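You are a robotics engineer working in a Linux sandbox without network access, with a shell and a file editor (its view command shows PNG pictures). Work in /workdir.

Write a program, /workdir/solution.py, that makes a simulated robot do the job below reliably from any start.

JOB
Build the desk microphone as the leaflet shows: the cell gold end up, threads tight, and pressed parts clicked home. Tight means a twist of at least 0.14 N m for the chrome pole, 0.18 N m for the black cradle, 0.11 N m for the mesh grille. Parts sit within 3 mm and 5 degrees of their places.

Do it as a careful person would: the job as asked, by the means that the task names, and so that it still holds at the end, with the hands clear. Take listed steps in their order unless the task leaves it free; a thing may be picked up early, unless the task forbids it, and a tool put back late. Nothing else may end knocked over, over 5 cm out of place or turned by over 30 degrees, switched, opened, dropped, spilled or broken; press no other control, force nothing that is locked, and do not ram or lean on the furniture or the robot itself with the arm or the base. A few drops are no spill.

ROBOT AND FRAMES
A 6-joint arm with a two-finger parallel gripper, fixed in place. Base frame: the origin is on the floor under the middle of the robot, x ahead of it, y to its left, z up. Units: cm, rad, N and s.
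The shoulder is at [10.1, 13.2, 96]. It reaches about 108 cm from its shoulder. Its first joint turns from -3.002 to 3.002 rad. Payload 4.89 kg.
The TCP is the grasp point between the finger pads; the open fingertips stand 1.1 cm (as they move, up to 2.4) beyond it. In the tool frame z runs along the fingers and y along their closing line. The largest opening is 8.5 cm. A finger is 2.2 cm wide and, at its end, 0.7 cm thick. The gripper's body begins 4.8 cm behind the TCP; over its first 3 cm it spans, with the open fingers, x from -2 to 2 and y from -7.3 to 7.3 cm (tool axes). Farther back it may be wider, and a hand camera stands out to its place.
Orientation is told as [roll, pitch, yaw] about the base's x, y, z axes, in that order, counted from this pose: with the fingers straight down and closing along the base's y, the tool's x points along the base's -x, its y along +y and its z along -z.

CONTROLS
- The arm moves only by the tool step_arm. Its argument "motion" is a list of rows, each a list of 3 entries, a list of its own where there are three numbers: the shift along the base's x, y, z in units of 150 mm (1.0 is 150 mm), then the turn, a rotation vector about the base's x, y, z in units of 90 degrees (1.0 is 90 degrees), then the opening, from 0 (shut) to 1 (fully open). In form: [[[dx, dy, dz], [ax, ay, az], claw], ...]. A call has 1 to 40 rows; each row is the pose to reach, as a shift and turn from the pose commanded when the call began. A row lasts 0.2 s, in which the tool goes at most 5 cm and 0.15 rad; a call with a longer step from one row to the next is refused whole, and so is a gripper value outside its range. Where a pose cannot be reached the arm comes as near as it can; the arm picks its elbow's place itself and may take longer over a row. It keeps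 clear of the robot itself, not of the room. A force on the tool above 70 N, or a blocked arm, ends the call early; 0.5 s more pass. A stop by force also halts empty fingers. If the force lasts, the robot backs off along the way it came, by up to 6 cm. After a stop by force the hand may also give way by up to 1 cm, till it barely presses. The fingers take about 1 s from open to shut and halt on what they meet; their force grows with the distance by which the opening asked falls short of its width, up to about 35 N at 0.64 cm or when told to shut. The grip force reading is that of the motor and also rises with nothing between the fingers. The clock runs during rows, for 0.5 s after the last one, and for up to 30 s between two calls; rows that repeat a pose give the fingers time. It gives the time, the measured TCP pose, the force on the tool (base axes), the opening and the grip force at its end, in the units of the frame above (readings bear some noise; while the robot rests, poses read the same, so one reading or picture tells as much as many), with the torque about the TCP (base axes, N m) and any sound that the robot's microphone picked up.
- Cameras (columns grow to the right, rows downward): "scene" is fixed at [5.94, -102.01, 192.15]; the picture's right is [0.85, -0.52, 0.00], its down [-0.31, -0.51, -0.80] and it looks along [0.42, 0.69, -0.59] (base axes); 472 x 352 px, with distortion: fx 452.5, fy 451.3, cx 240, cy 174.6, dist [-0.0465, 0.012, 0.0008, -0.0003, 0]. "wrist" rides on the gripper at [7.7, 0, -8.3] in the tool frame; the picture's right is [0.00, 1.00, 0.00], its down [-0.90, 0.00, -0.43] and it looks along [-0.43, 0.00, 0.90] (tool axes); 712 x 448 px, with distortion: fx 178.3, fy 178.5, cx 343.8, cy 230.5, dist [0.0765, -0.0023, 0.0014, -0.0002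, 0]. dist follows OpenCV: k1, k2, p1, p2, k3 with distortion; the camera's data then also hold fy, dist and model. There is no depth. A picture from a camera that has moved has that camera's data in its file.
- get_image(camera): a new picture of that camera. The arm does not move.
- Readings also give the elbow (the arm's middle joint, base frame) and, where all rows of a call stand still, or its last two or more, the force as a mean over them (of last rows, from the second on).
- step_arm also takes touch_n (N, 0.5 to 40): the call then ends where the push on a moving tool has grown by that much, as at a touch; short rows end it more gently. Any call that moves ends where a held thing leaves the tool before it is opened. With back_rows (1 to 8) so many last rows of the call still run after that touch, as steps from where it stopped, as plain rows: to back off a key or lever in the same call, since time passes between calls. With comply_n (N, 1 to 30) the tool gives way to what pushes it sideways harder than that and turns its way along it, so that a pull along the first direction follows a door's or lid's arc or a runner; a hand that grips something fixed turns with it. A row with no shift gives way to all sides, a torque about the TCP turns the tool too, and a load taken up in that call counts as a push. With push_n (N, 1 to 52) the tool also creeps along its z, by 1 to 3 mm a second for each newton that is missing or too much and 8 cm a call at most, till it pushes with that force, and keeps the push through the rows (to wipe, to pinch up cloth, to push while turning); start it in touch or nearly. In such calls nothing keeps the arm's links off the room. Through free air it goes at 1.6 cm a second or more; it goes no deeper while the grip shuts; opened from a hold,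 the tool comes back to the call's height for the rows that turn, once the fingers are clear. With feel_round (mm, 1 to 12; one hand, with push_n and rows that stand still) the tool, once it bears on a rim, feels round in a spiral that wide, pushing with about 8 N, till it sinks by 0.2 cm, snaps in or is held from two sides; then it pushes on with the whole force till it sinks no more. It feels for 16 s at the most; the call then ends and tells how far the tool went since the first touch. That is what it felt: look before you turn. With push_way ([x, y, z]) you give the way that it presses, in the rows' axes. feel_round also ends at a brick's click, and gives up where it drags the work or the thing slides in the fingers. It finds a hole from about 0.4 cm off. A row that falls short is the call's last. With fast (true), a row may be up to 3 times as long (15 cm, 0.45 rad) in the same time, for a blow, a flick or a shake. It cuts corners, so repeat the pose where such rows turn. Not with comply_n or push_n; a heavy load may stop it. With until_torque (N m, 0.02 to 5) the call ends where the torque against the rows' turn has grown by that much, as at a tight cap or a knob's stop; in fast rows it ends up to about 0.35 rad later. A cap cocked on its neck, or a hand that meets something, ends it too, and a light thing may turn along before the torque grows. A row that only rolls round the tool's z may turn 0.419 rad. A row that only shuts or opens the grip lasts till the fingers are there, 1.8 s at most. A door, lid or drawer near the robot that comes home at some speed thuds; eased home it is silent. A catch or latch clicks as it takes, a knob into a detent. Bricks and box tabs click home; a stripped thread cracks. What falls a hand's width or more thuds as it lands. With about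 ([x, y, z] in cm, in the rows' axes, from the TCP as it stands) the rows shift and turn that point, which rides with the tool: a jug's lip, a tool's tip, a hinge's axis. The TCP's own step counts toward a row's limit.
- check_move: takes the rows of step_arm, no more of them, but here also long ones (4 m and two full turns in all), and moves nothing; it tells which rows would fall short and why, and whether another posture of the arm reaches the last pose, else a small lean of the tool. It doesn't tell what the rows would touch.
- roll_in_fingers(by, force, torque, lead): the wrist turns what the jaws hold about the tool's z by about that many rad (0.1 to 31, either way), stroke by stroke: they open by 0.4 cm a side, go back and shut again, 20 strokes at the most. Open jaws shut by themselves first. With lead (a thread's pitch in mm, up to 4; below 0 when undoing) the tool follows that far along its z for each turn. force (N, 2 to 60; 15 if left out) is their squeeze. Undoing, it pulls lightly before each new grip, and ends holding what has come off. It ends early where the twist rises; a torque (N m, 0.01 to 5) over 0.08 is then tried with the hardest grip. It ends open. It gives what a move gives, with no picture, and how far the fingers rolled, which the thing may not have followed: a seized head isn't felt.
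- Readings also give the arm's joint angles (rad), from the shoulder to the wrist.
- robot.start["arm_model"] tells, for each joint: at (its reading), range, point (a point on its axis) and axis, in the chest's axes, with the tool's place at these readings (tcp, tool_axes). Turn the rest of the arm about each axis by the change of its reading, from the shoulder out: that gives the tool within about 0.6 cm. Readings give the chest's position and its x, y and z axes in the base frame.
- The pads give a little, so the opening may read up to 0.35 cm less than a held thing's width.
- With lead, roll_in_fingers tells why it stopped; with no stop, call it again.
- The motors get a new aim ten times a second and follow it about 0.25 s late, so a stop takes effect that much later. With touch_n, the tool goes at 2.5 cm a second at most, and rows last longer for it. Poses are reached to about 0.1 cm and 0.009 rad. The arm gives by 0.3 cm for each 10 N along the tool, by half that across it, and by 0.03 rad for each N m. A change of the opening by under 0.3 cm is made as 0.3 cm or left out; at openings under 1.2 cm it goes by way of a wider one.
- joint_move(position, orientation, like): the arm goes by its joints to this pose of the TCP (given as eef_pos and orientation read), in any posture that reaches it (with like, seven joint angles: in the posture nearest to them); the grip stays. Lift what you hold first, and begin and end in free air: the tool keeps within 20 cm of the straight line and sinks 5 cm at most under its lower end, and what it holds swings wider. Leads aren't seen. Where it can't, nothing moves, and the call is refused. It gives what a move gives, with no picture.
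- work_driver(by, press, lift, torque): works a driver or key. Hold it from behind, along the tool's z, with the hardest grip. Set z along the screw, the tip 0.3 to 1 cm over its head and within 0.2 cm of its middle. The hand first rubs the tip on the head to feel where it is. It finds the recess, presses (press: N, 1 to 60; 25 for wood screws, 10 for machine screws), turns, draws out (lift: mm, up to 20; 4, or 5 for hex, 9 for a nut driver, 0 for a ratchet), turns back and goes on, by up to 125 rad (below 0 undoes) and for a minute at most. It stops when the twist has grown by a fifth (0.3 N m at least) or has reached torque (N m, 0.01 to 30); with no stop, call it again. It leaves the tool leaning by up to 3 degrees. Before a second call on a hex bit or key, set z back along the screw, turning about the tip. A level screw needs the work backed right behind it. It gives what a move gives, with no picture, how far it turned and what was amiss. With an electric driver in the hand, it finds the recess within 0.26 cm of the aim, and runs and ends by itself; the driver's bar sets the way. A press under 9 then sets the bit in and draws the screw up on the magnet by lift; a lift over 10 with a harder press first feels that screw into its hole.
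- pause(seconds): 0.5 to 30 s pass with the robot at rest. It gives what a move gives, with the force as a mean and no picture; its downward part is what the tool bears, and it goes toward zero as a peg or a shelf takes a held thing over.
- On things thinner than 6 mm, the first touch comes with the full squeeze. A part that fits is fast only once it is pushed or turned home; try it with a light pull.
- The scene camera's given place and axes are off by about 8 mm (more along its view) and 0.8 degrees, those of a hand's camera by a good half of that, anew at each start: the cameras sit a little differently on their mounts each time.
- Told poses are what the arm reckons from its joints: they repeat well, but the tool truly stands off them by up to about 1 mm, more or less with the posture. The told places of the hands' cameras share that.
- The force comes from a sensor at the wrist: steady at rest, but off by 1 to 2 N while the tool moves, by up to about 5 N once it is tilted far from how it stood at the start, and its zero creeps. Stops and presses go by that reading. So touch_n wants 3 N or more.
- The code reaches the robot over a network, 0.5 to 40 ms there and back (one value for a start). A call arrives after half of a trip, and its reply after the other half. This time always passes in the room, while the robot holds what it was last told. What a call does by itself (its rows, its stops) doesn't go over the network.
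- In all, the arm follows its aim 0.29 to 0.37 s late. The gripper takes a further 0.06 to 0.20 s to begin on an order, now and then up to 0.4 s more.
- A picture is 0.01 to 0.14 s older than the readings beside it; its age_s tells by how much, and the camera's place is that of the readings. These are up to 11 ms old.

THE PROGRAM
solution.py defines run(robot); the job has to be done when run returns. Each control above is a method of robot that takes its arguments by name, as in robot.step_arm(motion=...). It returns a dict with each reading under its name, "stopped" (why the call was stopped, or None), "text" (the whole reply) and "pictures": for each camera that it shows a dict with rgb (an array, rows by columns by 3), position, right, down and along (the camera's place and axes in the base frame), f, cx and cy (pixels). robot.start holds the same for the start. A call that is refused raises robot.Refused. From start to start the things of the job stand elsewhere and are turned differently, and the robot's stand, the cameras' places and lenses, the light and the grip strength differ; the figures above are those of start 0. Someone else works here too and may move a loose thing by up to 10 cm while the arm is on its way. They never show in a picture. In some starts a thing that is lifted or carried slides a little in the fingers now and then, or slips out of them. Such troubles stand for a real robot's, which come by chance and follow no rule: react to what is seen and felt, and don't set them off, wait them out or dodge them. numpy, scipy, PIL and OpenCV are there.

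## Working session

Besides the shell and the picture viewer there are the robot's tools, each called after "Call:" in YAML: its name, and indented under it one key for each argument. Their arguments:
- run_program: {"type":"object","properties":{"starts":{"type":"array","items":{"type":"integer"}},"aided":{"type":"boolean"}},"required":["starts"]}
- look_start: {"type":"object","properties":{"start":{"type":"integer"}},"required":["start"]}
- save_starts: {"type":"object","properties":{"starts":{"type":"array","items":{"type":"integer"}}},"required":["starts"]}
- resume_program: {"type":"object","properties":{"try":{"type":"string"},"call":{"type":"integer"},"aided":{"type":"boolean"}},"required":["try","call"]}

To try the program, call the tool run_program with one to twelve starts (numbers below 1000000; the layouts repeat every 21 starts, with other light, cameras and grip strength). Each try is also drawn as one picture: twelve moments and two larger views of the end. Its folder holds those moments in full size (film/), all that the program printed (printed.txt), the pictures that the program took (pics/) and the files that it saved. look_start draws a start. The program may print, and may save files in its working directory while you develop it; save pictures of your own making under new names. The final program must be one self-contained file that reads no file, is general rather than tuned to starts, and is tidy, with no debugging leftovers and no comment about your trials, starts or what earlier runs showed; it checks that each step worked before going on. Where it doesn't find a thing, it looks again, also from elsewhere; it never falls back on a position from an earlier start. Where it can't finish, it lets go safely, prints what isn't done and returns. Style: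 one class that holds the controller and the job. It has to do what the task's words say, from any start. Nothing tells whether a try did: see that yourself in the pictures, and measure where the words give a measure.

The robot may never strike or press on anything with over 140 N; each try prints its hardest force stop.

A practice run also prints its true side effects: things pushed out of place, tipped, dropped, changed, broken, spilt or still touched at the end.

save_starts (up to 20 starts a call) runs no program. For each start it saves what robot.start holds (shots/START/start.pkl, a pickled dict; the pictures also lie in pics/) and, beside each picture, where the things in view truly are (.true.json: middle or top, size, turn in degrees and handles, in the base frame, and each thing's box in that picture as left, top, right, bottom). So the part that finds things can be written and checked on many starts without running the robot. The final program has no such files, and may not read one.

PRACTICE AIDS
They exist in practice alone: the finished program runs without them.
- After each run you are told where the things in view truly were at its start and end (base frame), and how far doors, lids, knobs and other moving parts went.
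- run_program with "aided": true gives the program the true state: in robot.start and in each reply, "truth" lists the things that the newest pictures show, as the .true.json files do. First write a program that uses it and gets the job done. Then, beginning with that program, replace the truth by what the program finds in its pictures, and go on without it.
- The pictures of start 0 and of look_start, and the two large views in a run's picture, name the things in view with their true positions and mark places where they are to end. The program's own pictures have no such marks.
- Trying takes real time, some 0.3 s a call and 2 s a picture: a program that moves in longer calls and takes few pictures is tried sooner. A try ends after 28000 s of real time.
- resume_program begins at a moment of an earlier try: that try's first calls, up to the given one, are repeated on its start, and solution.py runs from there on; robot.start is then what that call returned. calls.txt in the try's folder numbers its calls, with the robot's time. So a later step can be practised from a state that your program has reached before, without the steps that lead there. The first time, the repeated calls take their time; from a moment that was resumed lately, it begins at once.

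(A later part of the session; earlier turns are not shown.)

```bash
cd /workdir; cat src/d_fit.py src/e_plan.py
```

```text
# ---------------------------------------------------------------- finding things

EDGE_STEP, EDGE_WORTH = 0.3, 12.0


def likeness(view, pixels, finish):
    """Log odds that pixels show the given finishes."""
    seen = sample(view.colours, pixels)
    return np.clip(log_chance(seen[..., :3], finish) - seen[..., 3], -3, 3)


def faces_seen(view, faces, poses):
    """The places of face samples, the pixels that each covers and its finish. Chrome that mirrors the top can't be seen."""
    points, normals = carry(poses, faces[:, :3]), faces[:, 3:6] @ np.swapaxes(poses[..., :3, :3], -1, -2)
    way = view.at[:3, 3] - points
    facing, finish = np.sum(way * normals, -1), faces[:, 7].astype(int)
    mirrors = np.isin(finish, METALS) & (2 * facing * normals[..., 2] < way[..., 2])
    area = faces[:, 6] * np.maximum(facing, 0) / length(way) ** 3 * view.lens[0] ** 2 * ~(mirrors & (finish == METALS[0]))
    return points, area, np.where(mirrors, FINISHES.index('mirror'), finish)


def marks(view, body, at, solids, count, rng):
    """Samples of the faces and lines of a body that a picture should show, with their weights."""
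    solids = solids + placed(body.solids, at)

    def choose(rows, shown):
        shown = np.flatnonzero(shown)
        rows = rows[rng.permutation(shown)[:count]]
        points = carry(at, rows[:, :3])
        keep = uncovered(view, project(view, points)) & ~hidden(view, points, solids)
        return rows[keep], points[keep], len(shown) / max(len(rows), 1)

    faces, _, share = choose(body.faces, faces_seen(view, body.faces, at)[1] > 0)
    _, area, finish = faces_seen(view, faces, at)
    area *= share
    lines, points, share = choose(body.creases, outline(view, body, at))
    along = (project(view, points + .05 * lines[:, 3:6] @ at[:3, :3].T) - project(view, points)) / .05
    return SimpleNamespace(view=view, faces=faces[:, :3], finish=finish, area=area, lines=lines[:, :3],
                           across=unit(along)[:, ::-1] * [1, -1], span=share * lines[:, 12] * length(along))


def agreement(seen, poses, reach=1.0):
    """How well the colours and the lines of a picture agree with a body at each of the poses."""
    view = seen.view
    colours = likeness(view, project(view, carry(poses, seen.faces)), seen.finish) @ seen.area
    pixels = project(view, carry(poses, seen.lines))
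    step = length(sample(view.tones, pixels + reach * seen.across) - sample(view.tones, pixels - reach * seen.across))
    return colours, (step / (step + EDGE_STEP)) @ seen.span


def freedoms(shifts=(), turns=()):
    return np.array([np.r_[shift, 0, 0, 0] for shift in shifts] + [np.r_[0, 0, 0, vector] for vector in turns])


def on_top(shift, yaw):
    """The freedom of a thing that rests on the top."""
    return freedoms([shift * X, shift * Y], [yaw * Z])


def middle(body, at):
    return at[..., :3, 3] + body.height / 2 * at[..., :3, 2]


def fit(views, body, at, freedom, solids=(), count=160, rounds=10):
    """The pose near a guess that agrees best with the pictures.

    Each row of freedom is a likely error of the guess: a shift and a turn about the body's middle.
    """
    rng = np.random.default_rng(0)
    pivot, best, spread = middle(body, at), np.zeros(len(freedom)), np.eye(len(freedom))

    def moved(amounts):
        change = amounts @ freedom
        axes = turn(change[..., 3:])
        return pose(pivot + change[..., :3] - axes @ pivot, axes) @ at

    seen = [marks(view, body, at, list(solids), count, rng) for view in views]
    for stage in range(rounds):
        if stage == rounds // 2:
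            seen = [marks(view, body, moved(best), list(solids), count, rng) for view in views]
        tries = rng.multivariate_normal(np.zeros(len(best)), spread, 10 * len(best) + 10)
        tries = np.clip(best + np.r_[tries, -tries], -4, 4)
        poses, reach = moved(tries), 2.0 if stage < rounds // 3 else 1.0
        score = sum(colours + EDGE_WORTH / reach * lines for colours, lines in (agreement(one, poses, reach) for one in seen))
        elite = tries[np.argsort(-score)[:len(tries) // 7]]
        spread = .25 * spread + .75 * (elite - best).T @ (elite - best) / len(elite)
        best = elite.mean(0)
    at = moved(best)
    colours, lines = np.sum([agreement(one, at) for one in seen], 0)
    area, span = sum(one.area.sum() for one in seen), sum(one.span.sum() for one in seen)
    colour, sharpness = colours / max(area, 1), lines / max(span, 1)
    return SimpleNamespace(at=at, score=colours + EDGE_WORTH * lines, area=area, colour=colour, lines=sharpness,
                           quality=colour + 8 * sharpness)


def rests(name, yaws):
    """The ways in which a thing can rest over the origin, each in so many turns as matter."""
    body, spin = SHAPES[name], pose(0 * Z, about(Z, np.arange(yaws) * 2 * np.pi / yaws))
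    upright = pose(.8 * Z if name == 'shield' else 0 * Z)
    ways = [spin @ upright if name in ('block', 'books', 'shield') else upright[None]]
    if name in ('pole', 'cradle', 'barrel', 'cell', 'capsule', 'grille', 'shield'):
        ways.append(spin @ pose((-body.heart, 0, body.radius), about(Y, np.pi / 2)))
    if name in ('cradle', 'barrel', 'cell', 'capsule', 'grille'):
        ways.append(pose([body.height * Z], about(X, np.pi)))
    return ways


def gain(measure, views, before):
    """By how much more pictures show of something than those taken before."""
    return sum(map(measure, views)) - sum(map(measure, before))


def candidates(views, before, name, spots, solids):
    """Resting poses of a thing over those spots where the pictures show its colours."""
    body, poses = SHAPES[name], []
    spots, around = spots[distance(solids, spots + .3 * Z) > 0], about(Z, np.arange(4) * np.pi / 2) @ X * (body.radius + 1.5)

    def shows(view, points):
        pixels = project(view, points)
        return uncovered(view, pixels) * np.max([likeness(view, pixels, k) for k in set(body.faces[:, 7].astype(int))], 0)

    for way in rests(name, 16):
        hearts = spots + carry(way[0], body.heart * Z[None])[0]
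        promise = gain(lambda view: shows(view, hearts) - shows(view, hearts[:, None] + around).mean(1) / 3, views, before)
        poses.extend((pose(spots[np.argsort(-promise)[:6000 // len(way)]])[:, None] @ way).reshape(-1, 4, 4))
    points = carry(np.reshape(poses, (-1, 4, 4)), body.faces[::len(body.faces) // 16, :3])
    low = points[..., 2:] < TABLE + 3
    return np.reshape(poses, (-1, 4, 4))[np.sum(distance(solids, np.where(low, points * [1, 1, 0] + (TABLE + .4) * Z, points)) < -.2, 1) < 4]


def best_apart(poses, body, most):
    """The leading poses, but only so many from each hand's breadth of the top."""
    counts, keep = {}, []
    for cell in map(tuple, middle(body, poses)[:, :2] // 5):
        counts[cell] = counts.get(cell, 0) + 1
        keep.append(counts[cell] <= most)
    return poses[np.array(keep, bool)]


def search(views, before, body, poses, solids):
    """The best fit among many rough poses, if there is any. What the pictures taken before show as well doesn't count."""
    rng, found = np.random.default_rng(0), []

    def colour_score(view):
        points, area, finish = faces_seen(view, faces, poses)
        pixels = project(view, points)
        return np.sum(area / faces[:, 6] * uncovered(view, pixels) * likeness(view, pixels, finish), 1)

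    for count in (30, 200):
        faces = body.faces[rng.choice(len(body.faces), count, p=body.faces[:, 6] / body.faces[:, 6].sum())]
        poses = best_apart(poses[np.argsort(-gain(colour_score, views, before))], body, 60)[:800]
    while len(poses) and len(found) < 6:
        one = fit(views, body, poses[0], on_top(.4 + body.radius / 20, .15), solids, 100, 6)
        earlier = fit(before, body, one.at, on_top(.1, 0), solids, 100, 2).quality if before else 0
        found.append((one.quality - max(earlier, 0), one.area, one.at))
        poses = poses[(length(middle(body, poses) - middle(body, poses[0])) > 3) | (abs(poses[:, :3, 2] @ poses[0, :3, 2]) < .7)]
    novelty, _, best = max(found, key=lambda one: one[0] * one[1] ** .2, default=(0, 0, None))
    if novelty < 1.2:
        return None
    turned_round = pose(middle(body, best)) @ pose(0 * Z, about(Z, np.pi)) @ shifted(best, -middle(body, best))
    return max((fit(views, body, at, on_top(.3 + body.radius / 50, .05), solids) for at in (best, turned_round)),
               key=lambda one: one.score)


def spots_on(at, half_depth, half_width, step):
    """A grid of points about the origin of a level frame."""
    return carry(at, np.mgrid[-half_depth:half_depth:step, -half_width:half_width:step, 0:1].reshape(3, -1).T)


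def bareness(views, points):
    """Mean log odds that the pictures show bare wood at points of the top."""
    seen = [(uncovered(view, pixels), likeness(view, pixels, 0)) for view in views for pixels in [project(view, points)]]
    return (sum(shown * odds for shown, odds in seen) - 1) / (sum(shown for shown, _ in seen) + .3)


def find_top(views, leaflet):
    """The wooden top as a flat box, from the steps in the pictures at its front edge and ends."""
    frames = leaflet @ pose(-15 * X, about(Z, np.arange(-.2, .2, .015)))
    maps = bareness(views, spots_on(frames, 30, 90, .5)).reshape(-1, 120, 360)
    across = maps[:, :, 100:280].mean(2)
    k, front = np.unravel_index(np.argmax(across[:, 2:60] - across[:, :58]), (len(frames), 58))
    right, left = np.flatnonzero(np.percentile(maps[k, front + 3:front + 25], 70, axis=0) > -1.3)[[0, -1]] / 2 - 90
    front, back = (front + 1) / 2 - 30, 25
    return solid(frames[k] @ pose(((front + back) / 2, (left + right) / 2, 0)), (back - front) / 2, 0, (left - right) / 2)


def calibrated(views, things, mount):
    """The hand camera's offset from its told place that makes the pictures of things agree."""
    names, sightings = list(things), []
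    for view, (k, name) in product(views, enumerate(names)):
        body, at = SHAPES[name], things[name]
        others = [one for other in names if other != name for one in placed(SHAPES[other].solids, things[other])]
        way = middle(body, at) - view.at[:3, 3]
        across = unit(np.cross(way, view.at[:3, 1]))
        found = fit([view], body, at, freedoms([.25 * across, .25 * unit(np.cross(way, across))]), others, rounds=8)
        whole = faces_seen(view, body.faces, at)[1].sum()
        if found.area > .7 * whole and found.colour > .8:
            sightings.append((view.told, unit((middle(body, found.at) - view.at[:3, 3]) @ view.at[:3, :3]), k))
    if len(sightings) < 12:
        return mount
    told, ways, which = (np.array(column) for column in zip(*sightings))
    places = np.array([middle(SHAPES[name], things[name]) for name in names])

    def misses(x):
        eyes = told @ pose(x[:3], turn(x[3:6]))
        points = places + np.c_[x[6:].reshape(-1, 2), np.zeros(len(names))]
        seen = unit(np.einsum('ni,nij->nj', points[which] - eyes[:, :3, 3], eyes[:, :3, :3]))
        return np.r_[(seen - ways).ravel() / .002, x[:3] / .5, x[3:6] / .01, x[6:]]

    x = least_squares(misses, np.zeros(6 + 2 * len(names)), loss='soft_l1').x
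    return pose(x[:3], turn(x[3:6]))


# ---------------------------------------------------------------- the parts and how to hold them

OPEN, GAPE, LIFT, SLIDE, MARGIN = 8.5, 1.7, 3.0, 3.5, 0.3


def spec(width, stretch, tip, seat, loose, fixing, tight=0.0, shut=0.0, probe=0.0):
    """What the hand has to know of a part.

    width, stretch: the width by which it is held, and the stretch of its axis that has this width
    tip: the height of the fingertips on it when it is held from above
    seat, loose: the height of its foot over the top when it is fixed, and how far above that it rests before
    tight: the least twist for its thread
    shut, probe: the openings that hold it and that touch its top
    """
    return SimpleNamespace(width=width, stretch=stretch, tip=tip, seat=seat, loose=loose, fixing=fixing, tight=tight, shut=shut, probe=probe)


PARTS = {
    'pole': spec(2.2, (0, 6), 2.6, 2.2, .6, 'screw', tight=.14),
    'ring': spec(3.2, (0, .9), .2, 8.2, 0, 'lay', shut=2.9, probe=1.8),
    'cradle': spec(4.8, (1.4, 4.2), 1.3, 9.1, .6, 'screw', tight=.18, probe=3.6),
    'barrel': spec(3.8, (.3, 6.9), 3.2, 10.9, .15, 'press'),
    'cell': spec(1.4, (0, 5), 3.7, 15.5, .3, 'lay'),
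    'capsule': spec(2.8, (0, 3), .5, 18.7, .15, 'press'),
    'grille': spec(4.3, (0, 4.2), .6, 17.85, .4, 'screw', tight=.11),
    'shield': spec(1.6, (1.4, 4.4), 2.0, 1.7, .25, 'press'),
}


def seat(name):
    """A part's place in the frame of the base."""
    return pose(PARTS[name].seat * Z + SOCKET * (name == 'shield'))


def stack(names):
    """The model of the base with the named parts on its axis."""
    bodies = [(SHAPES['base'], 0)] + [(SHAPES[name], PARTS[name].seat) for name in names]
    pieces = [[np.c_[rows[:, :3] + height * Z, rows[:, 3:]] for rows in (body.faces, body.creases)] for body, height in bodies]
    solids = [one for body, height in bodies for one in placed(body.solids, pose(height * Z))]
    return shape(pieces, solids, SHAPES['base'].radius, max(body.height + height for body, height in bodies))


def spins(count):
    return pose(0 * Z, about(Z, np.arange(count) * 2 * np.pi / count))


def upright(at):
    return at[..., 2, 2] > .95


def grasp(name, pitch, height, depth):
    """The tool's pose in a part's frame with the fingertips so deep past that height of its axis."""
    axes = hand_axes(0, pitch)
    return pose(height * Z + (depth - fingertip(PARTS[name].width)) * axes[:, 2], axes)


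def grasps(name, pitches):
    """The ways to hold a part at those pitches, all round it, and how firm each is."""
    part, found = PARTS[name], []
    axis, body = np.outer(np.arange(*part.stretch, .05), Z), hand_balls(part.width)
    body = body[body[:, 3] > .8]
    for pitch, height, depth in product(pitches, np.linspace(part.stretch[0], part.stretch[1] + 1.5, 11), (-1.8, -1.3, -.8, -.5, -.2, .1, .4, .8, 1.3, 2)):
        tool = grasp(name, pitch * DEGREE, height, depth)
        across, _, along = (carry(np.linalg.inv(tool), axis) - fingertip(part.width) * Z).T
        pinched = axis[(abs(across) < PAD_HALF_WIDTH - .3) & (along < 0) & (along > -PAD_LENGTH), 2]
        if .05 * len(pinched) > min(.9, .5 * np.ptp(part.stretch)) and np.all(
                distance(SHAPES[name].solids, carry(tool, body[:, :3])) > body[:, 3] - .15):
            found.append((tool, .5 * min(.05 * len(pinched), 2.8) - .15 * abs(pinched.mean() - np.mean(part.stretch)) + .2 * min(depth, 1)))
    tools, firmness = map(np.array, zip(*found))
    return (spins(48)[:, None] @ tools).reshape(-1, 4, 4), np.tile(firmness, 48)


# ---------------------------------------------------------------- planning

def room(tools, opening, solids, load=np.zeros((0, 3))):
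    """The least clearance of arm, hand and load (points in the tool frame) at each tool pose; negative where it won't do.

    The hand's balls grow with their distance from the fingers. The gap to the top, which is well known, counts threefold,
    and the joints' leeway counts as a gap too.
    """
    joints, hand = joints_for(tools), hand_balls(opening)
    points = np.r_[hand[:, :3], load]
    radii = np.r_[hand[:, 3] + .05 * np.maximum(length(hand[:, :3]) - 5, 0), np.zeros(len(load))]
    result = np.minimum(20 * leeway(joints), 3 * np.min(tools[..., 2, :3] @ points.T + tools[..., 2, 3:] - radii - TABLE, -1))
    usable = result > -1
    arm = arm_at(joints[usable])[1]
    arm_gaps = np.minimum(distance(solids, arm), arm[..., 2] - TABLE) - ARM_RADII
    gaps = distance(solids, carry(tools[usable], points)) - radii
    result[usable] = np.minimum(result[usable], np.minimum(gaps.min(-1), arm_gaps.min(-1)))
    return result


def drawn_back(tools, by):
    return tools @ pose(np.multiply.outer(-np.asarray(by, float), Z))


def lead(name, holds):
    """How far the open hand has to draw back from a grasp to be clear of the part."""
    points = carry(np.linalg.inv(holds), SHAPES[name].faces[::37, :3])
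    return np.max(np.where(abs(points[..., 0]) < 2, fingertip(PARTS[name].width) - points[..., 2], 0), -1) + 1.5


def room_to_handle(name, at, holds, solids):
    """The clearance for the open hand to come and go along its fingers, and for the shut hand to go up and down."""
    tools, width = at @ holds, PARTS[name].width
    result = np.where((tools[:, 2, 2] < -.25) & (abs(tools[:, 2, 1]) < .3), 9.0, -9.0)
    leads = np.zeros(len(tools))
    leads[result > 0] = lead(name, holds[result > 0] if holds.ndim == 3 else holds)
    for back, up, gape in ((0, 0, 0), (0, 0, GAPE), (0, LIFT, 0), (.35, 0, GAPE), (.7, 0, GAPE), (1, 0, GAPE)):
        usable = result > 0
        there = shifted(drawn_back(tools[usable], back * leads[usable]), up * Z)
        result[usable] = np.minimum(result[usable], room(there, width + gape, solids))
    return result


def plan_centring(name, at, solids, margin=MARGIN):
    """Two grasps from above, a quarter turn apart, that centre a standing part in the fingers, or None."""
    holds = spins(24) @ grasp(name, 0, PARTS[name].tip, 0)
    gaps, rolls = np.minimum(room_to_handle(name, at, holds, solids), 1.5), joints_for(at @ holds)[:, 5]
    pairs = [[k, (k + 6) % 24] for k in range(24) if abs(rolls[k] - rolls[(k + 6) % 24]) < 2]
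    best = max(pairs, key=lambda pair: gaps[pair].sum() + 3 * gaps[pair].min() - .1 * abs(rolls[pair[1]]))
    return holds[best] if upright(at) and gaps[best].min() > margin else None


def plan_transfer(name, at, pitches, goals, costs, solids, whim):
    """A grasp that takes a part from its pose to a goal, and that goal, or None.

    Each row of goals has its cost. The whim gives random numbers that vary the choice.
    """
    def ease(tools, gaps):
        return np.where(gaps > MARGIN, 2 * np.minimum(gaps, 1.2) + tools[:, 2, 2] ** 2 - 3 * abs(tools[:, 2, 1]), -np.inf)

    holds, worth = grasps(name, sorted({side * pitch for pitch in pitches for side in (-1, 1)}))
    goals, costs = goals.reshape(-1, 4, 4), np.repeat(costs + whim(len(costs)), goals.shape[1])
    worth += ease(at @ holds, room_to_handle(name, at, holds, solids)) + whim(len(holds))
    best, best_worth, tried = None, -np.inf, {}
    for k in np.argsort(-worth):
        if not len(goals) or worth[k] + 3.4 - costs.min() <= best_worth:
            break
        lean = (*np.round(holds[k, :3, 2], 1), holds[k, 2, 0] > 0)
        tried[lean] = tried.get(lean, 0) + 1
        if tried[lean] <= 3:
            total = worth[k] + ease(goals @ holds[k], room_to_handle(name, goals, holds[k], solids)) - costs
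            if total.max() > best_worth:
                best, best_worth = (holds[k], goals[total.argmax()]), total.max()
    return best


def rotation_between(start, end):
    return Rotation.from_matrix(np.reshape(end[..., :3, :3] @ np.swapaxes(start[..., :3, :3], -1, -2), (-1, 3, 3))).as_rotvec()


def straight(start, end, step, angle_step=.12):
    """Poses at even steps along a line, the end included."""
    shift, swing = end[:3, 3] - start[:3, 3], rotation_between(start, end)[0]
    count = int(max(length(shift) / step, length(swing) / angle_step)) + 1
    share = np.arange(1, count + 1)[:, None] / count
    return pose(start[:3, 3] + share * shift, turn(share * swing) @ start[:3, :3])


def through(stations):
    """Tool poses, a row's step apart, as the joints go evenly from station to station."""
    poses = []
    for start, end in zip(stations, stations[1:]):
        fine = arm_at(np.linspace(start, end, 9))[0]
        steps = max(length(np.diff(fine[:, :3, 3], axis=0)).max() / 2.5, length(rotation_between(fine[:-1], fine[1:])).max() / .125)
        poses.extend(arm_at(np.linspace(start, end, int(8 * steps) + 2)[1:])[0])
    return np.array(poses)


def way_out(tool, clearance, rng):
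    """Joint angles along a way up from between things, each step to where there is most room."""
    stations = []
    for _ in range(24):
        steps = rng.normal(size=(80, 6))
        tries = pose(tool[:3, 3] + .6 * steps[:, :3] + Z, turn(steps[:, 3:] * [.04, .04, .07]) @ tool[:3, :3])
        tool = tries[np.argmax(np.minimum(clearance(tries), 4) + .15 * steps[:, 2] - .03 * length(steps) ** 2)]
        stations.append(joints_for(tool))
    return stations


def route(start, goal, clearance, cruise, rng):
    """A clear way between tool poses, at the cruising height or as little above it as can be, or None."""
    ends = np.array([start, goal])
    inward = unit((SHOULDER - ends[:, :3, 3]) * [1, 1, 0])
    rise = max(*ends[:, 2, 3], cruise) - ends[:, 2, 3]

    def plain_ways():
        if ends[:, 2, 3].min() > cruise or length((goal - start)[:3, 3]) < 5:
            yield []
        for back, up in sorted(product((0, 6, 14, 24), (0, 3, 7, 12, 18, 25, 32)), key=lambda way: 2 * way[0] + way[1]):
            yield joints_for(shifted(ends, np.outer(rise + up, Z) + back * inward))
        yield []

    def winding_ways():
        outs = [way_out(end, clearance, rng) for end in ends]
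        for first, second in sorted(product((2, 5, 10, 16, 24), repeat=2), key=sum):
            yield outs[0][:first] + outs[1][:second][::-1]
        for back, up in product((8, 20), (0, 12)):
            between = shifted(arm_at(np.array([outs[0][-1], outs[1][-1]]))[0], up * Z + back * inward)
            yield outs[0] + list(joints_for(between)) + outs[1][::-1]

    at_ends, best, least_lack = clearance(ends), None, np.inf
    for ways in (plain_ways, winding_ways, winding_ways, winding_ways) * bool(at_ends[1] > 0):
        for stations in (way for way in ways() if all(leeway(joints) > 0 for joints in way)):
            poses = through([joints_for(start), *stations, joints_for(goal)])
            away = length(poses[:, None, :3, 3] - ends[:, :3, 3])
            gaps, ramp = clearance(poses), np.min(at_ends + .2 * away, 1) - .25
            lack = np.max(np.minimum(ramp, 2) - gaps)
            if lack <= 0:
                return poses
            if lack < least_lack and np.all(gaps > np.minimum(ramp, .4)):
                best, least_lack = poses, lack
        if best is not None and ways is winding_ways:
            break
    return best
```

```bash
cd /workdir; sed -n 1,330p src/f_job.py
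```

```text
# ---------------------------------------------------------------- the job

CAMERA = np.array([7.7, 0.0, -8.2])
# The camera's place in the leaflet's frame, and the hand's yaw and pitch in degrees.
VIEWPOINTS = [(-48, 6, 28, 0, 45), (-32, 32, 38, -10, 15), (-24, 34, 38, -70, 0), (-26, 22, 37, 0, -5), (-32, 5, 38, 0, 15),
              (-26, -15, 38, 0, 0), (-32, -28, 38, 10, 15), (-24, -36, 38, 70, 0)]
SEARCH_ORDER = [('base', 'fern', 'books', 'cradle', 'capsule', 'ring'), ('shield', 'pen pot', 'block', 'barrel', 'grille', 'cell', 'pole')]
ATTEMPTS = 6
DOWN = [0, 0, -1]


def plain_to_see(name, found):
    """Whether a fit shows the thing; the microphone's parts have to show their lines as well as their colours."""
    return found.quality > 2.2 and found.lines > .22 if name in ('base', *PARTS) else found.colour > .3


class Setback(Exception):
    """A step has not gone as planned."""


class MicrophoneBuilder:
    """Drives the arm and builds the microphone, part by part."""

    def __init__(self, robot):
        self.robot, self.reply, self.rng = robot, robot.start, np.random.default_rng(0)
        self.opening = OPEN
        self.mount = np.eye(4)                          # the hand camera's offset from its told place
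        self.top, self.walls, self.first_views = None, [], []
        self.things, self.built = {}, []
        self.held, self.hold, self.gripped = None, None, 0    # the part in the hand, the tool's pose in its frame, the opening on it
        self.offered, self.clicked, self.setbacks = False, False, 0    # how it stands with the part whose turn it is

    # ------------------------------------------------------------ moving

    @property
    def tool(self):
        return pose(self.reply['eef_pos'], Rotation.from_euler('xyz', self.reply['orientation']).as_matrix() @ hand_axes(0))

    def move(self, poses, still=3, **options):
        """Goes through tool poses in one call. Tells whether a touch or twist that was asked for has ended it."""
        tool, poses = self.tool, np.array([*poses] + [poses[-1]] * still)
        rows = zip((poses[:, :3, 3] - tool[:3, 3]) / 15, rotation_between(tool, poses) / (np.pi / 2))
        try:
            self.reply = self.robot.step_arm(motion=[[shift.tolist(), swing.tolist(), self.opening / OPEN] for shift, swing in rows], **options)
        except self.robot.Refused as refusal:
            raise Setback(f'a move was refused: {refusal}')
        stop = self.reply['stopped'] or ''
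        self.clicked |= self.offered and 'snap' in self.reply['text']
        if self.held and ('left the tool' in stop or self.reply['opening'] < self.gripped - .45):
            name, self.reply = self.held, self.robot.pause(seconds=.5)
            self.gripped = self.reply['opening']
            if self.gripped < self.opening + .3:
                self.held = None
                self.forget(name)
            raise Setback(f'the {name} has slipped')
        if stop and (not options or 'blocked' in stop) or 'leant' in self.reply['text']:
            raise Setback(stop or 'the arm has met something')
        if not options and length((poses[-1] - self.tool)[:3, 3]) > 1:
            raise Setback('the arm has fallen short')
        return bool(stop)

    def follow(self, poses, rows=20, **options):
        """Goes through any number of poses, until something asked for ends it."""
        return any(self.move(poses[k:k + rows], **options) for k in range(0, len(poses), rows))

    def glide(self, goal):
        self.follow(straight(self.tool, goal, 1.5))

    def settle(self, goal):
        """Goes to a pose close by and takes up what the play in the joints leaves of the move."""
        for _ in range(3):
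            if length((goal - self.tool)[:3, 3]) > .04 or length((goal - self.tool)[:3, 2]) > .007:
                self.glide(goal)

    def feel_towards(self, goal, slow=1.5, force=4):
        """Goes straight to a pose, the last stretch slowly, and tells whether a touch has ended it."""
        way = (goal - self.tool)[:3, 3]
        near = shifted(goal, -unit(way) * min(slow, length(way)))
        return self.follow(np.r_[straight(self.tool, near, .45), straight(near, goal, .15)], 37, touch_n=force)

    def press(self, force):
        """Pushes slowly down on what the tool bears on, until the force is reached."""
        self.follow(straight(self.tool, shifted(self.tool, -(.5 + .03 * force) * Z), .05), 37, touch_n=force)

    def rolled(self, angle, step):
        """The poses, in stretches that suit a call, by which the tool turns about its own axis."""
        count = int(abs(angle) / step) + 1
        for rows in np.array_split(np.arange(count), int(abs(angle) / min(2.4, 34 * step)) + 1):
            yield self.tool @ pose(0 * Z, about(Z, angle / count * np.arange(1, len(rows) + 1)))

    def grip(self, opening):
        self.opening = opening
        self.move([self.tool], 0)

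    def obstacles(self, *but):
        return self.walls + [one for name, at in self.things.items() if name not in but for one in placed(SHAPES[name].bulk, at)]

    def travel(self, goal, opening=None, avoid=()):
        """Goes to a pose through free air, setting the opening on the way. Room is left for a held part to slide."""
        solids, opening = self.obstacles(self.held) + list(avoid), self.opening if opening is None else opening
        widest = min(max(self.reply['opening'], opening), OPEN)
        load = carry(np.linalg.inv(self.hold), SHAPES[self.held].faces[::12, :3]) if self.held else jaw_space(widest)

        def clearance(tools):
            gaps = room(tools, widest, solids + [solid(TABLE * Z, 300, .3)], load)
            if self.held:
                return np.minimum(gaps, np.maximum(distance(solids, carry(tools, load) - SLIDE * Z).min(-1) + 1.6, 1))
            return gaps

        poses = route(self.tool, goal, clearance, 0 if self.held else TABLE + 12, self.rng)
        if poses is None:
            raise Setback('there is no clear way')
        self.opening = opening
        self.follow(poses)

    # ------------------------------------------------------------ looking

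    def look(self, is_top=None):
        picture = self.robot.get_image(camera='wrist')['pictures']['wrist']
        told = pose(picture['position'], np.column_stack([picture[key] for key in ('right', 'down', 'along')]))
        view = SimpleNamespace(rgb=picture['rgb'], told=told, at=told @ self.mount, dist=[float(k) for k in picture['dist']],
                               lens=[float(picture[key]) for key in ('f', 'fy', 'cx', 'cy')], tool=self.tool, opening=self.reply['opening'])
        mask_hand(view, .15)
        develop(view, is_top or self.before_leaflet)
        return view

    def before_leaflet(self, points):
        ahead, aside, _ = carry(np.linalg.inv(self.things['leaflet']), points).T
        return (ahead > -29) & (ahead < -10) & (abs(aside) < 45)

    def screens(self, *but):
        """The solids that may hide something in a picture."""
        return [one for name, at in self.things.items() if name not in (*but, self.held) for one in placed(SHAPES[name].solids, at)]

    def find_leaflet(self):
        """Looks for the leaflet, which stands behind the parts, first where the room's camera is aimed."""
        camera = self.robot.start['pictures']['scene']
        aim = camera['position'] + (TABLE - camera['position'][2]) / camera['along'][2] * np.array(camera['along'])
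        for swing in (0, .3, -.3, .7, -.7):
            spot = SHOULDER + about(Z, swing) @ (aim - SHOULDER)
            bearing = heading(spot - SHOULDER)
            self.travel(pose(SHOULDER + about(Z, bearing) @ [55, 0, 26], hand_axes(bearing, .45)), OPEN)
            view = self.look(lambda points: length(points - spot) < 25)
            spots = spots_on(pose(spot, about(Z, bearing)) @ pose(20 * X), 30, 45, 2)
            found = search([view], [], SHAPES['leaflet'], pose(spots[:, None], about(Z, bearing + np.arange(-.7, .7, .08))).reshape(-1, 4, 4), [])
            if found and found.colour > .4 and found.lines > .25:
                self.things['leaflet'] = found.at
                return
        raise Setback('the leaflet is not to be seen')

    def tour(self, offset):
        """Pictures of the whole top, taken from above everything on it."""
        leaflet, views = self.things['leaflet'], []
        for *place, yaw, pitch in VIEWPOINTS:
            tool = leaflet @ pose(place + offset, hand_axes(yaw * DEGREE, pitch * DEGREE)) @ pose(-CAMERA)
            while joints_for(tool)[2] < .35:
                tool = shifted(tool, unit((SHOULDER - tool[:3, 3]) * [1, 1, 0]))
            self.travel(tool, OPEN, [solid(leaflet @ pose(-12 * X), 22, 24.5, 90)] * bool(views))
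            views.append(self.look())
        return views

    def survey(self, name):
        """Finds the top and everything on it but a part that may be on the base, and looks from elsewhere for what is missing."""
        if 'leaflet' not in self.things:
            self.find_leaflet()
        skipped = [name] * (self.offered and name != 'shield')
        for offset in ([0, 0, 0], [4, 9, 0], [-3, -9, 0]):
            self.take_stock(self.tour(np.array(offset)), skipped)
            if all(part in self.things or part in skipped for part in ('base', *PARTS)):
                return
        for needed in ('base', name):
            if needed not in (*self.things, *skipped):
                self.setbacks += ATTEMPTS // 3
                raise Setback(f'the {needed} is not to be seen')

    def take_stock(self, views, skipped):
        self.put('leaflet', self.refit('leaflet', views, .8).at)
        at, depth, width, _ = self.top = self.top or find_top(views, self.things['leaflet'])
        self.walls = [solid(at @ pose((depth + 20) * X), 20, 200, 200)] + [solid(at @ pose(side * (width + 19) * Y), 200, 200, 20) for side in (-1, 1)]
        for name in [name for name in self.things if name not in ('leaflet', *self.built)]:
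            if name in skipped or not plain_to_see(name, self.refit(name, views, .2)):
                self.forget(name)
        for names in SEARCH_ORDER:
            for name in names:
                if name not in (*self.things, *self.built, *skipped):
                    self.locate(name, views)
            small = {name: at for name, at in self.things.items() if name == 'base' or name in PARTS}
            self.mount = calibrated(views, small, self.mount)
            for view in views + self.first_views:
                view.at = view.told @ self.mount
                mask_hand(view, .1)
            for name in [name for name in self.things if name not in self.built]:
                self.put(name, self.refit(name, views, .2).at)
        self.first_views = self.first_views or views

    def locate(self, name, views):
        """Searches the pictures for a thing, first among what is new in them."""
        body, (at, depth, width, _) = SHAPES[name], self.top
        spots = spots_on(at, depth, width - 5, max(.6, body.radius / 4))
        if name == 'block' and 'shield' in self.things and upright(self.things['shield']):
            spots = spots[length(spots - self.things['shield'][:3, 3]) < 7]
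        views = [without(view, self.screens('block', 'books')) for view in views]
        for before in [self.first_views] * bool(self.first_views) + [[]]:
            found = search(views, before, body, candidates(views, before, name, spots, self.obstacles()), self.screens())
            if found and plain_to_see(name, found):
                return self.put(name, found.at)

    def put(self, name, at):
        """Notes where a thing is; what is built goes with the base."""
        self.things[name] = at
        if name == 'base':
            self.things.update({part: at @ seat(part) for part in self.built})

    def forget(self, name):
        for lost in [name] + self.built * (name == 'base'):
            del self.things[lost]

    def refit(self, name, views, shift, yaw=.05):
        at = self.things[name]
        round_and_upright = name not in ('shield', 'block', 'books', 'leaflet') and abs(at[2, 2]) > .95
        return fit(views, SHAPES[name], at, on_top(shift, 0 if round_and_upright else yaw), self.screens(name))

    def confirm(self, name, views, shift=.3, yaw=.05):
        """A thing's pose as pictures from close up show it."""
        found = self.refit(name, views, shift, yaw)
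        if not plain_to_see(name, found):
            raise Setback(f'the {name} is not where it was')
        return found.at

    def overhead(self, at, height):
        """Poses of the tool all round an axis, so high over its foot, leaning as little as the reach allows."""
        leans = turn(np.outer(np.arange(0, .5, .04), unit(np.cross(at[:3, 3] - SHOULDER, Z) * [1, 1, 0])))
        return first_in_reach(pose(at[:3, 3] + height * Z, leans @ hand_axes(heading(at[:3, 3])))) @ spins(24)

    def look_down(self, at, height):
        """Pictures of a standing thing from two opposite sides, which cancels the camera's errors."""
        tools, views = self.overhead(at, height + 4), []
        gaps, rolls = np.minimum(room(tools, OPEN, self.obstacles()), 2), joints_for(tools)[:, 5]
        first = np.argmax(np.minimum(gaps, np.roll(gaps, 12)) - .1 * abs(abs(rolls) - np.pi / 2) - .01 * abs(rolls - joints_for(self.tool)[5]))
        for tool in tools[[first, first - 12]]:
            self.travel(tool, OPEN)
            views.append(self.look())
        return views

    def examine(self, name):
        """Measures the axis of the base with what is built on it, and with the next part if that has been offered."""
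        names = [self.built] + [self.built + [name]] * (self.offered and name != 'shield')
        for _ in range(3):
            base = self.things['base']
            views = self.look_down(base, stack(names[-1]).height)
            fits = max(([fit([view], stack(parts), base, on_top(.15, 0), self.screens('base', *names[-1]), 400) for view in views]
                        for parts in names), key=lambda pair: sum(found.score for found in pair))
            if not all(plain_to_see('base', found) for found in fits):
                break
            self.put('base', np.mean([found.at for found in fits], 0))
            if length((self.things['base'] - base)[:3, 3]) < .35:
                return
        raise Setback('the base is not where it was')

    def study(self, point, away):
        """Slanting pictures of a point from up to three sides that lie far apart."""
        for further, pitch in product((0, 3, 7, 12), (.6, .4)):
            tools = drawn_back(pose(point) @ spins(24) @ pose(0 * Z, hand_axes(0, pitch)), away + further)
            tools = tools[room(tools, 6, self.obstacles(), jaw_space(6)) > 1.2]
            if len(tools) > 2:
                break
        else:
            raise Setback('there is no room for a close look')
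        sides = tools[:, :3, 2] * [1, 1, 0]
        apart = length(sides[:, None] - sides) ** .5
        trio = np.unravel_index(np.argmax(apart[:, :, None] + apart[:, None] + apart), apart.shape + (len(tools),))
        views = []
        for tool in sorted(tools[list(set(trio))], key=lambda tool: joints_for(tool)[5]):
            self.travel(tool, 6)
            views.append(self.look())
        return views

    def find_socket(self):
        """Finds which way the base is turned."""
        body, base = SHAPES['socket'], self.things['base']
        views, screens = self.study(base[:3, 3] + 2 * Z, 15), self.screens()

        def score(at):
            seen = [marks(view, body, at, screens, 200, self.rng) for view in views]
            colours, lines = np.sum([agreement(one, at, 1.5) for one in seen], 0)
            return colours / sum(one.area.sum() + 1 for one in seen) + 8 * lines / sum(one.span.sum() + 1 for one in seen)

        base = max(base @ spins(90), key=score)
        views += self.study(carry(base, SOCKET + 2.5 * Z[None])[0], 7)
        found = fit(views, body, base, on_top(0, .02), screens, 400)
        if not plain_to_see('base', found):
            raise Setback('the socket is not to be seen')
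        self.put('base', found.at)

    # ------------------------------------------------------------ taking and setting down

    def approach(self, name, hold):
        """Brings the open hand before a part."""
        self.travel(drawn_back(self.things[name] @ hold, lead(name, hold)), PARTS[name].width + GAPE)

    def close_on(self, name, hold):
        part, tool = PARTS[name], self.things[name] @ hold
        before = drawn_back(tool, lead(name, hold) - .5)
        self.settle(before)
        blocked = self.feel_towards(tool, .6) and length((tool - self.tool)[:3, 3]) > .35
        if not blocked:
            self.grip(part.shut)
        if blocked or not -.45 < self.reply['opening'] - part.width < .25:
            self.grip(part.width + GAPE)
            self.glide(before)
            self.forget(name)
            raise Setback(f'the fingers have not got hold of the {name}')
        self.things[name] = shifted(self.things[name], (self.tool - tool)[:3, 3] @ tool[:3, 1] * tool[:3, 1])
        self.held, self.hold, self.gripped = name, np.linalg.inv(self.things[name]) @ self.tool, self.reply['opening']

    def let_go(self):
        name, self.held = self.held, None
        self.grip(PARTS[name].width + GAPE)
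        self.glide(drawn_back(self.tool, lead(name, self.hold)))

    def take(self, name, holds):
        """Picks a part up with the last of the grasps; those before it only centre it."""
        self.approach(name, holds[0])
        seen = self.confirm(name, [self.look()])
        if name != 'shield' and length((seen - self.things[name])[:3, 3]) > .35:
            self.things[name] = seen
        for hold, following in zip(holds, holds[1:]):
            self.close_on(name, hold)
```

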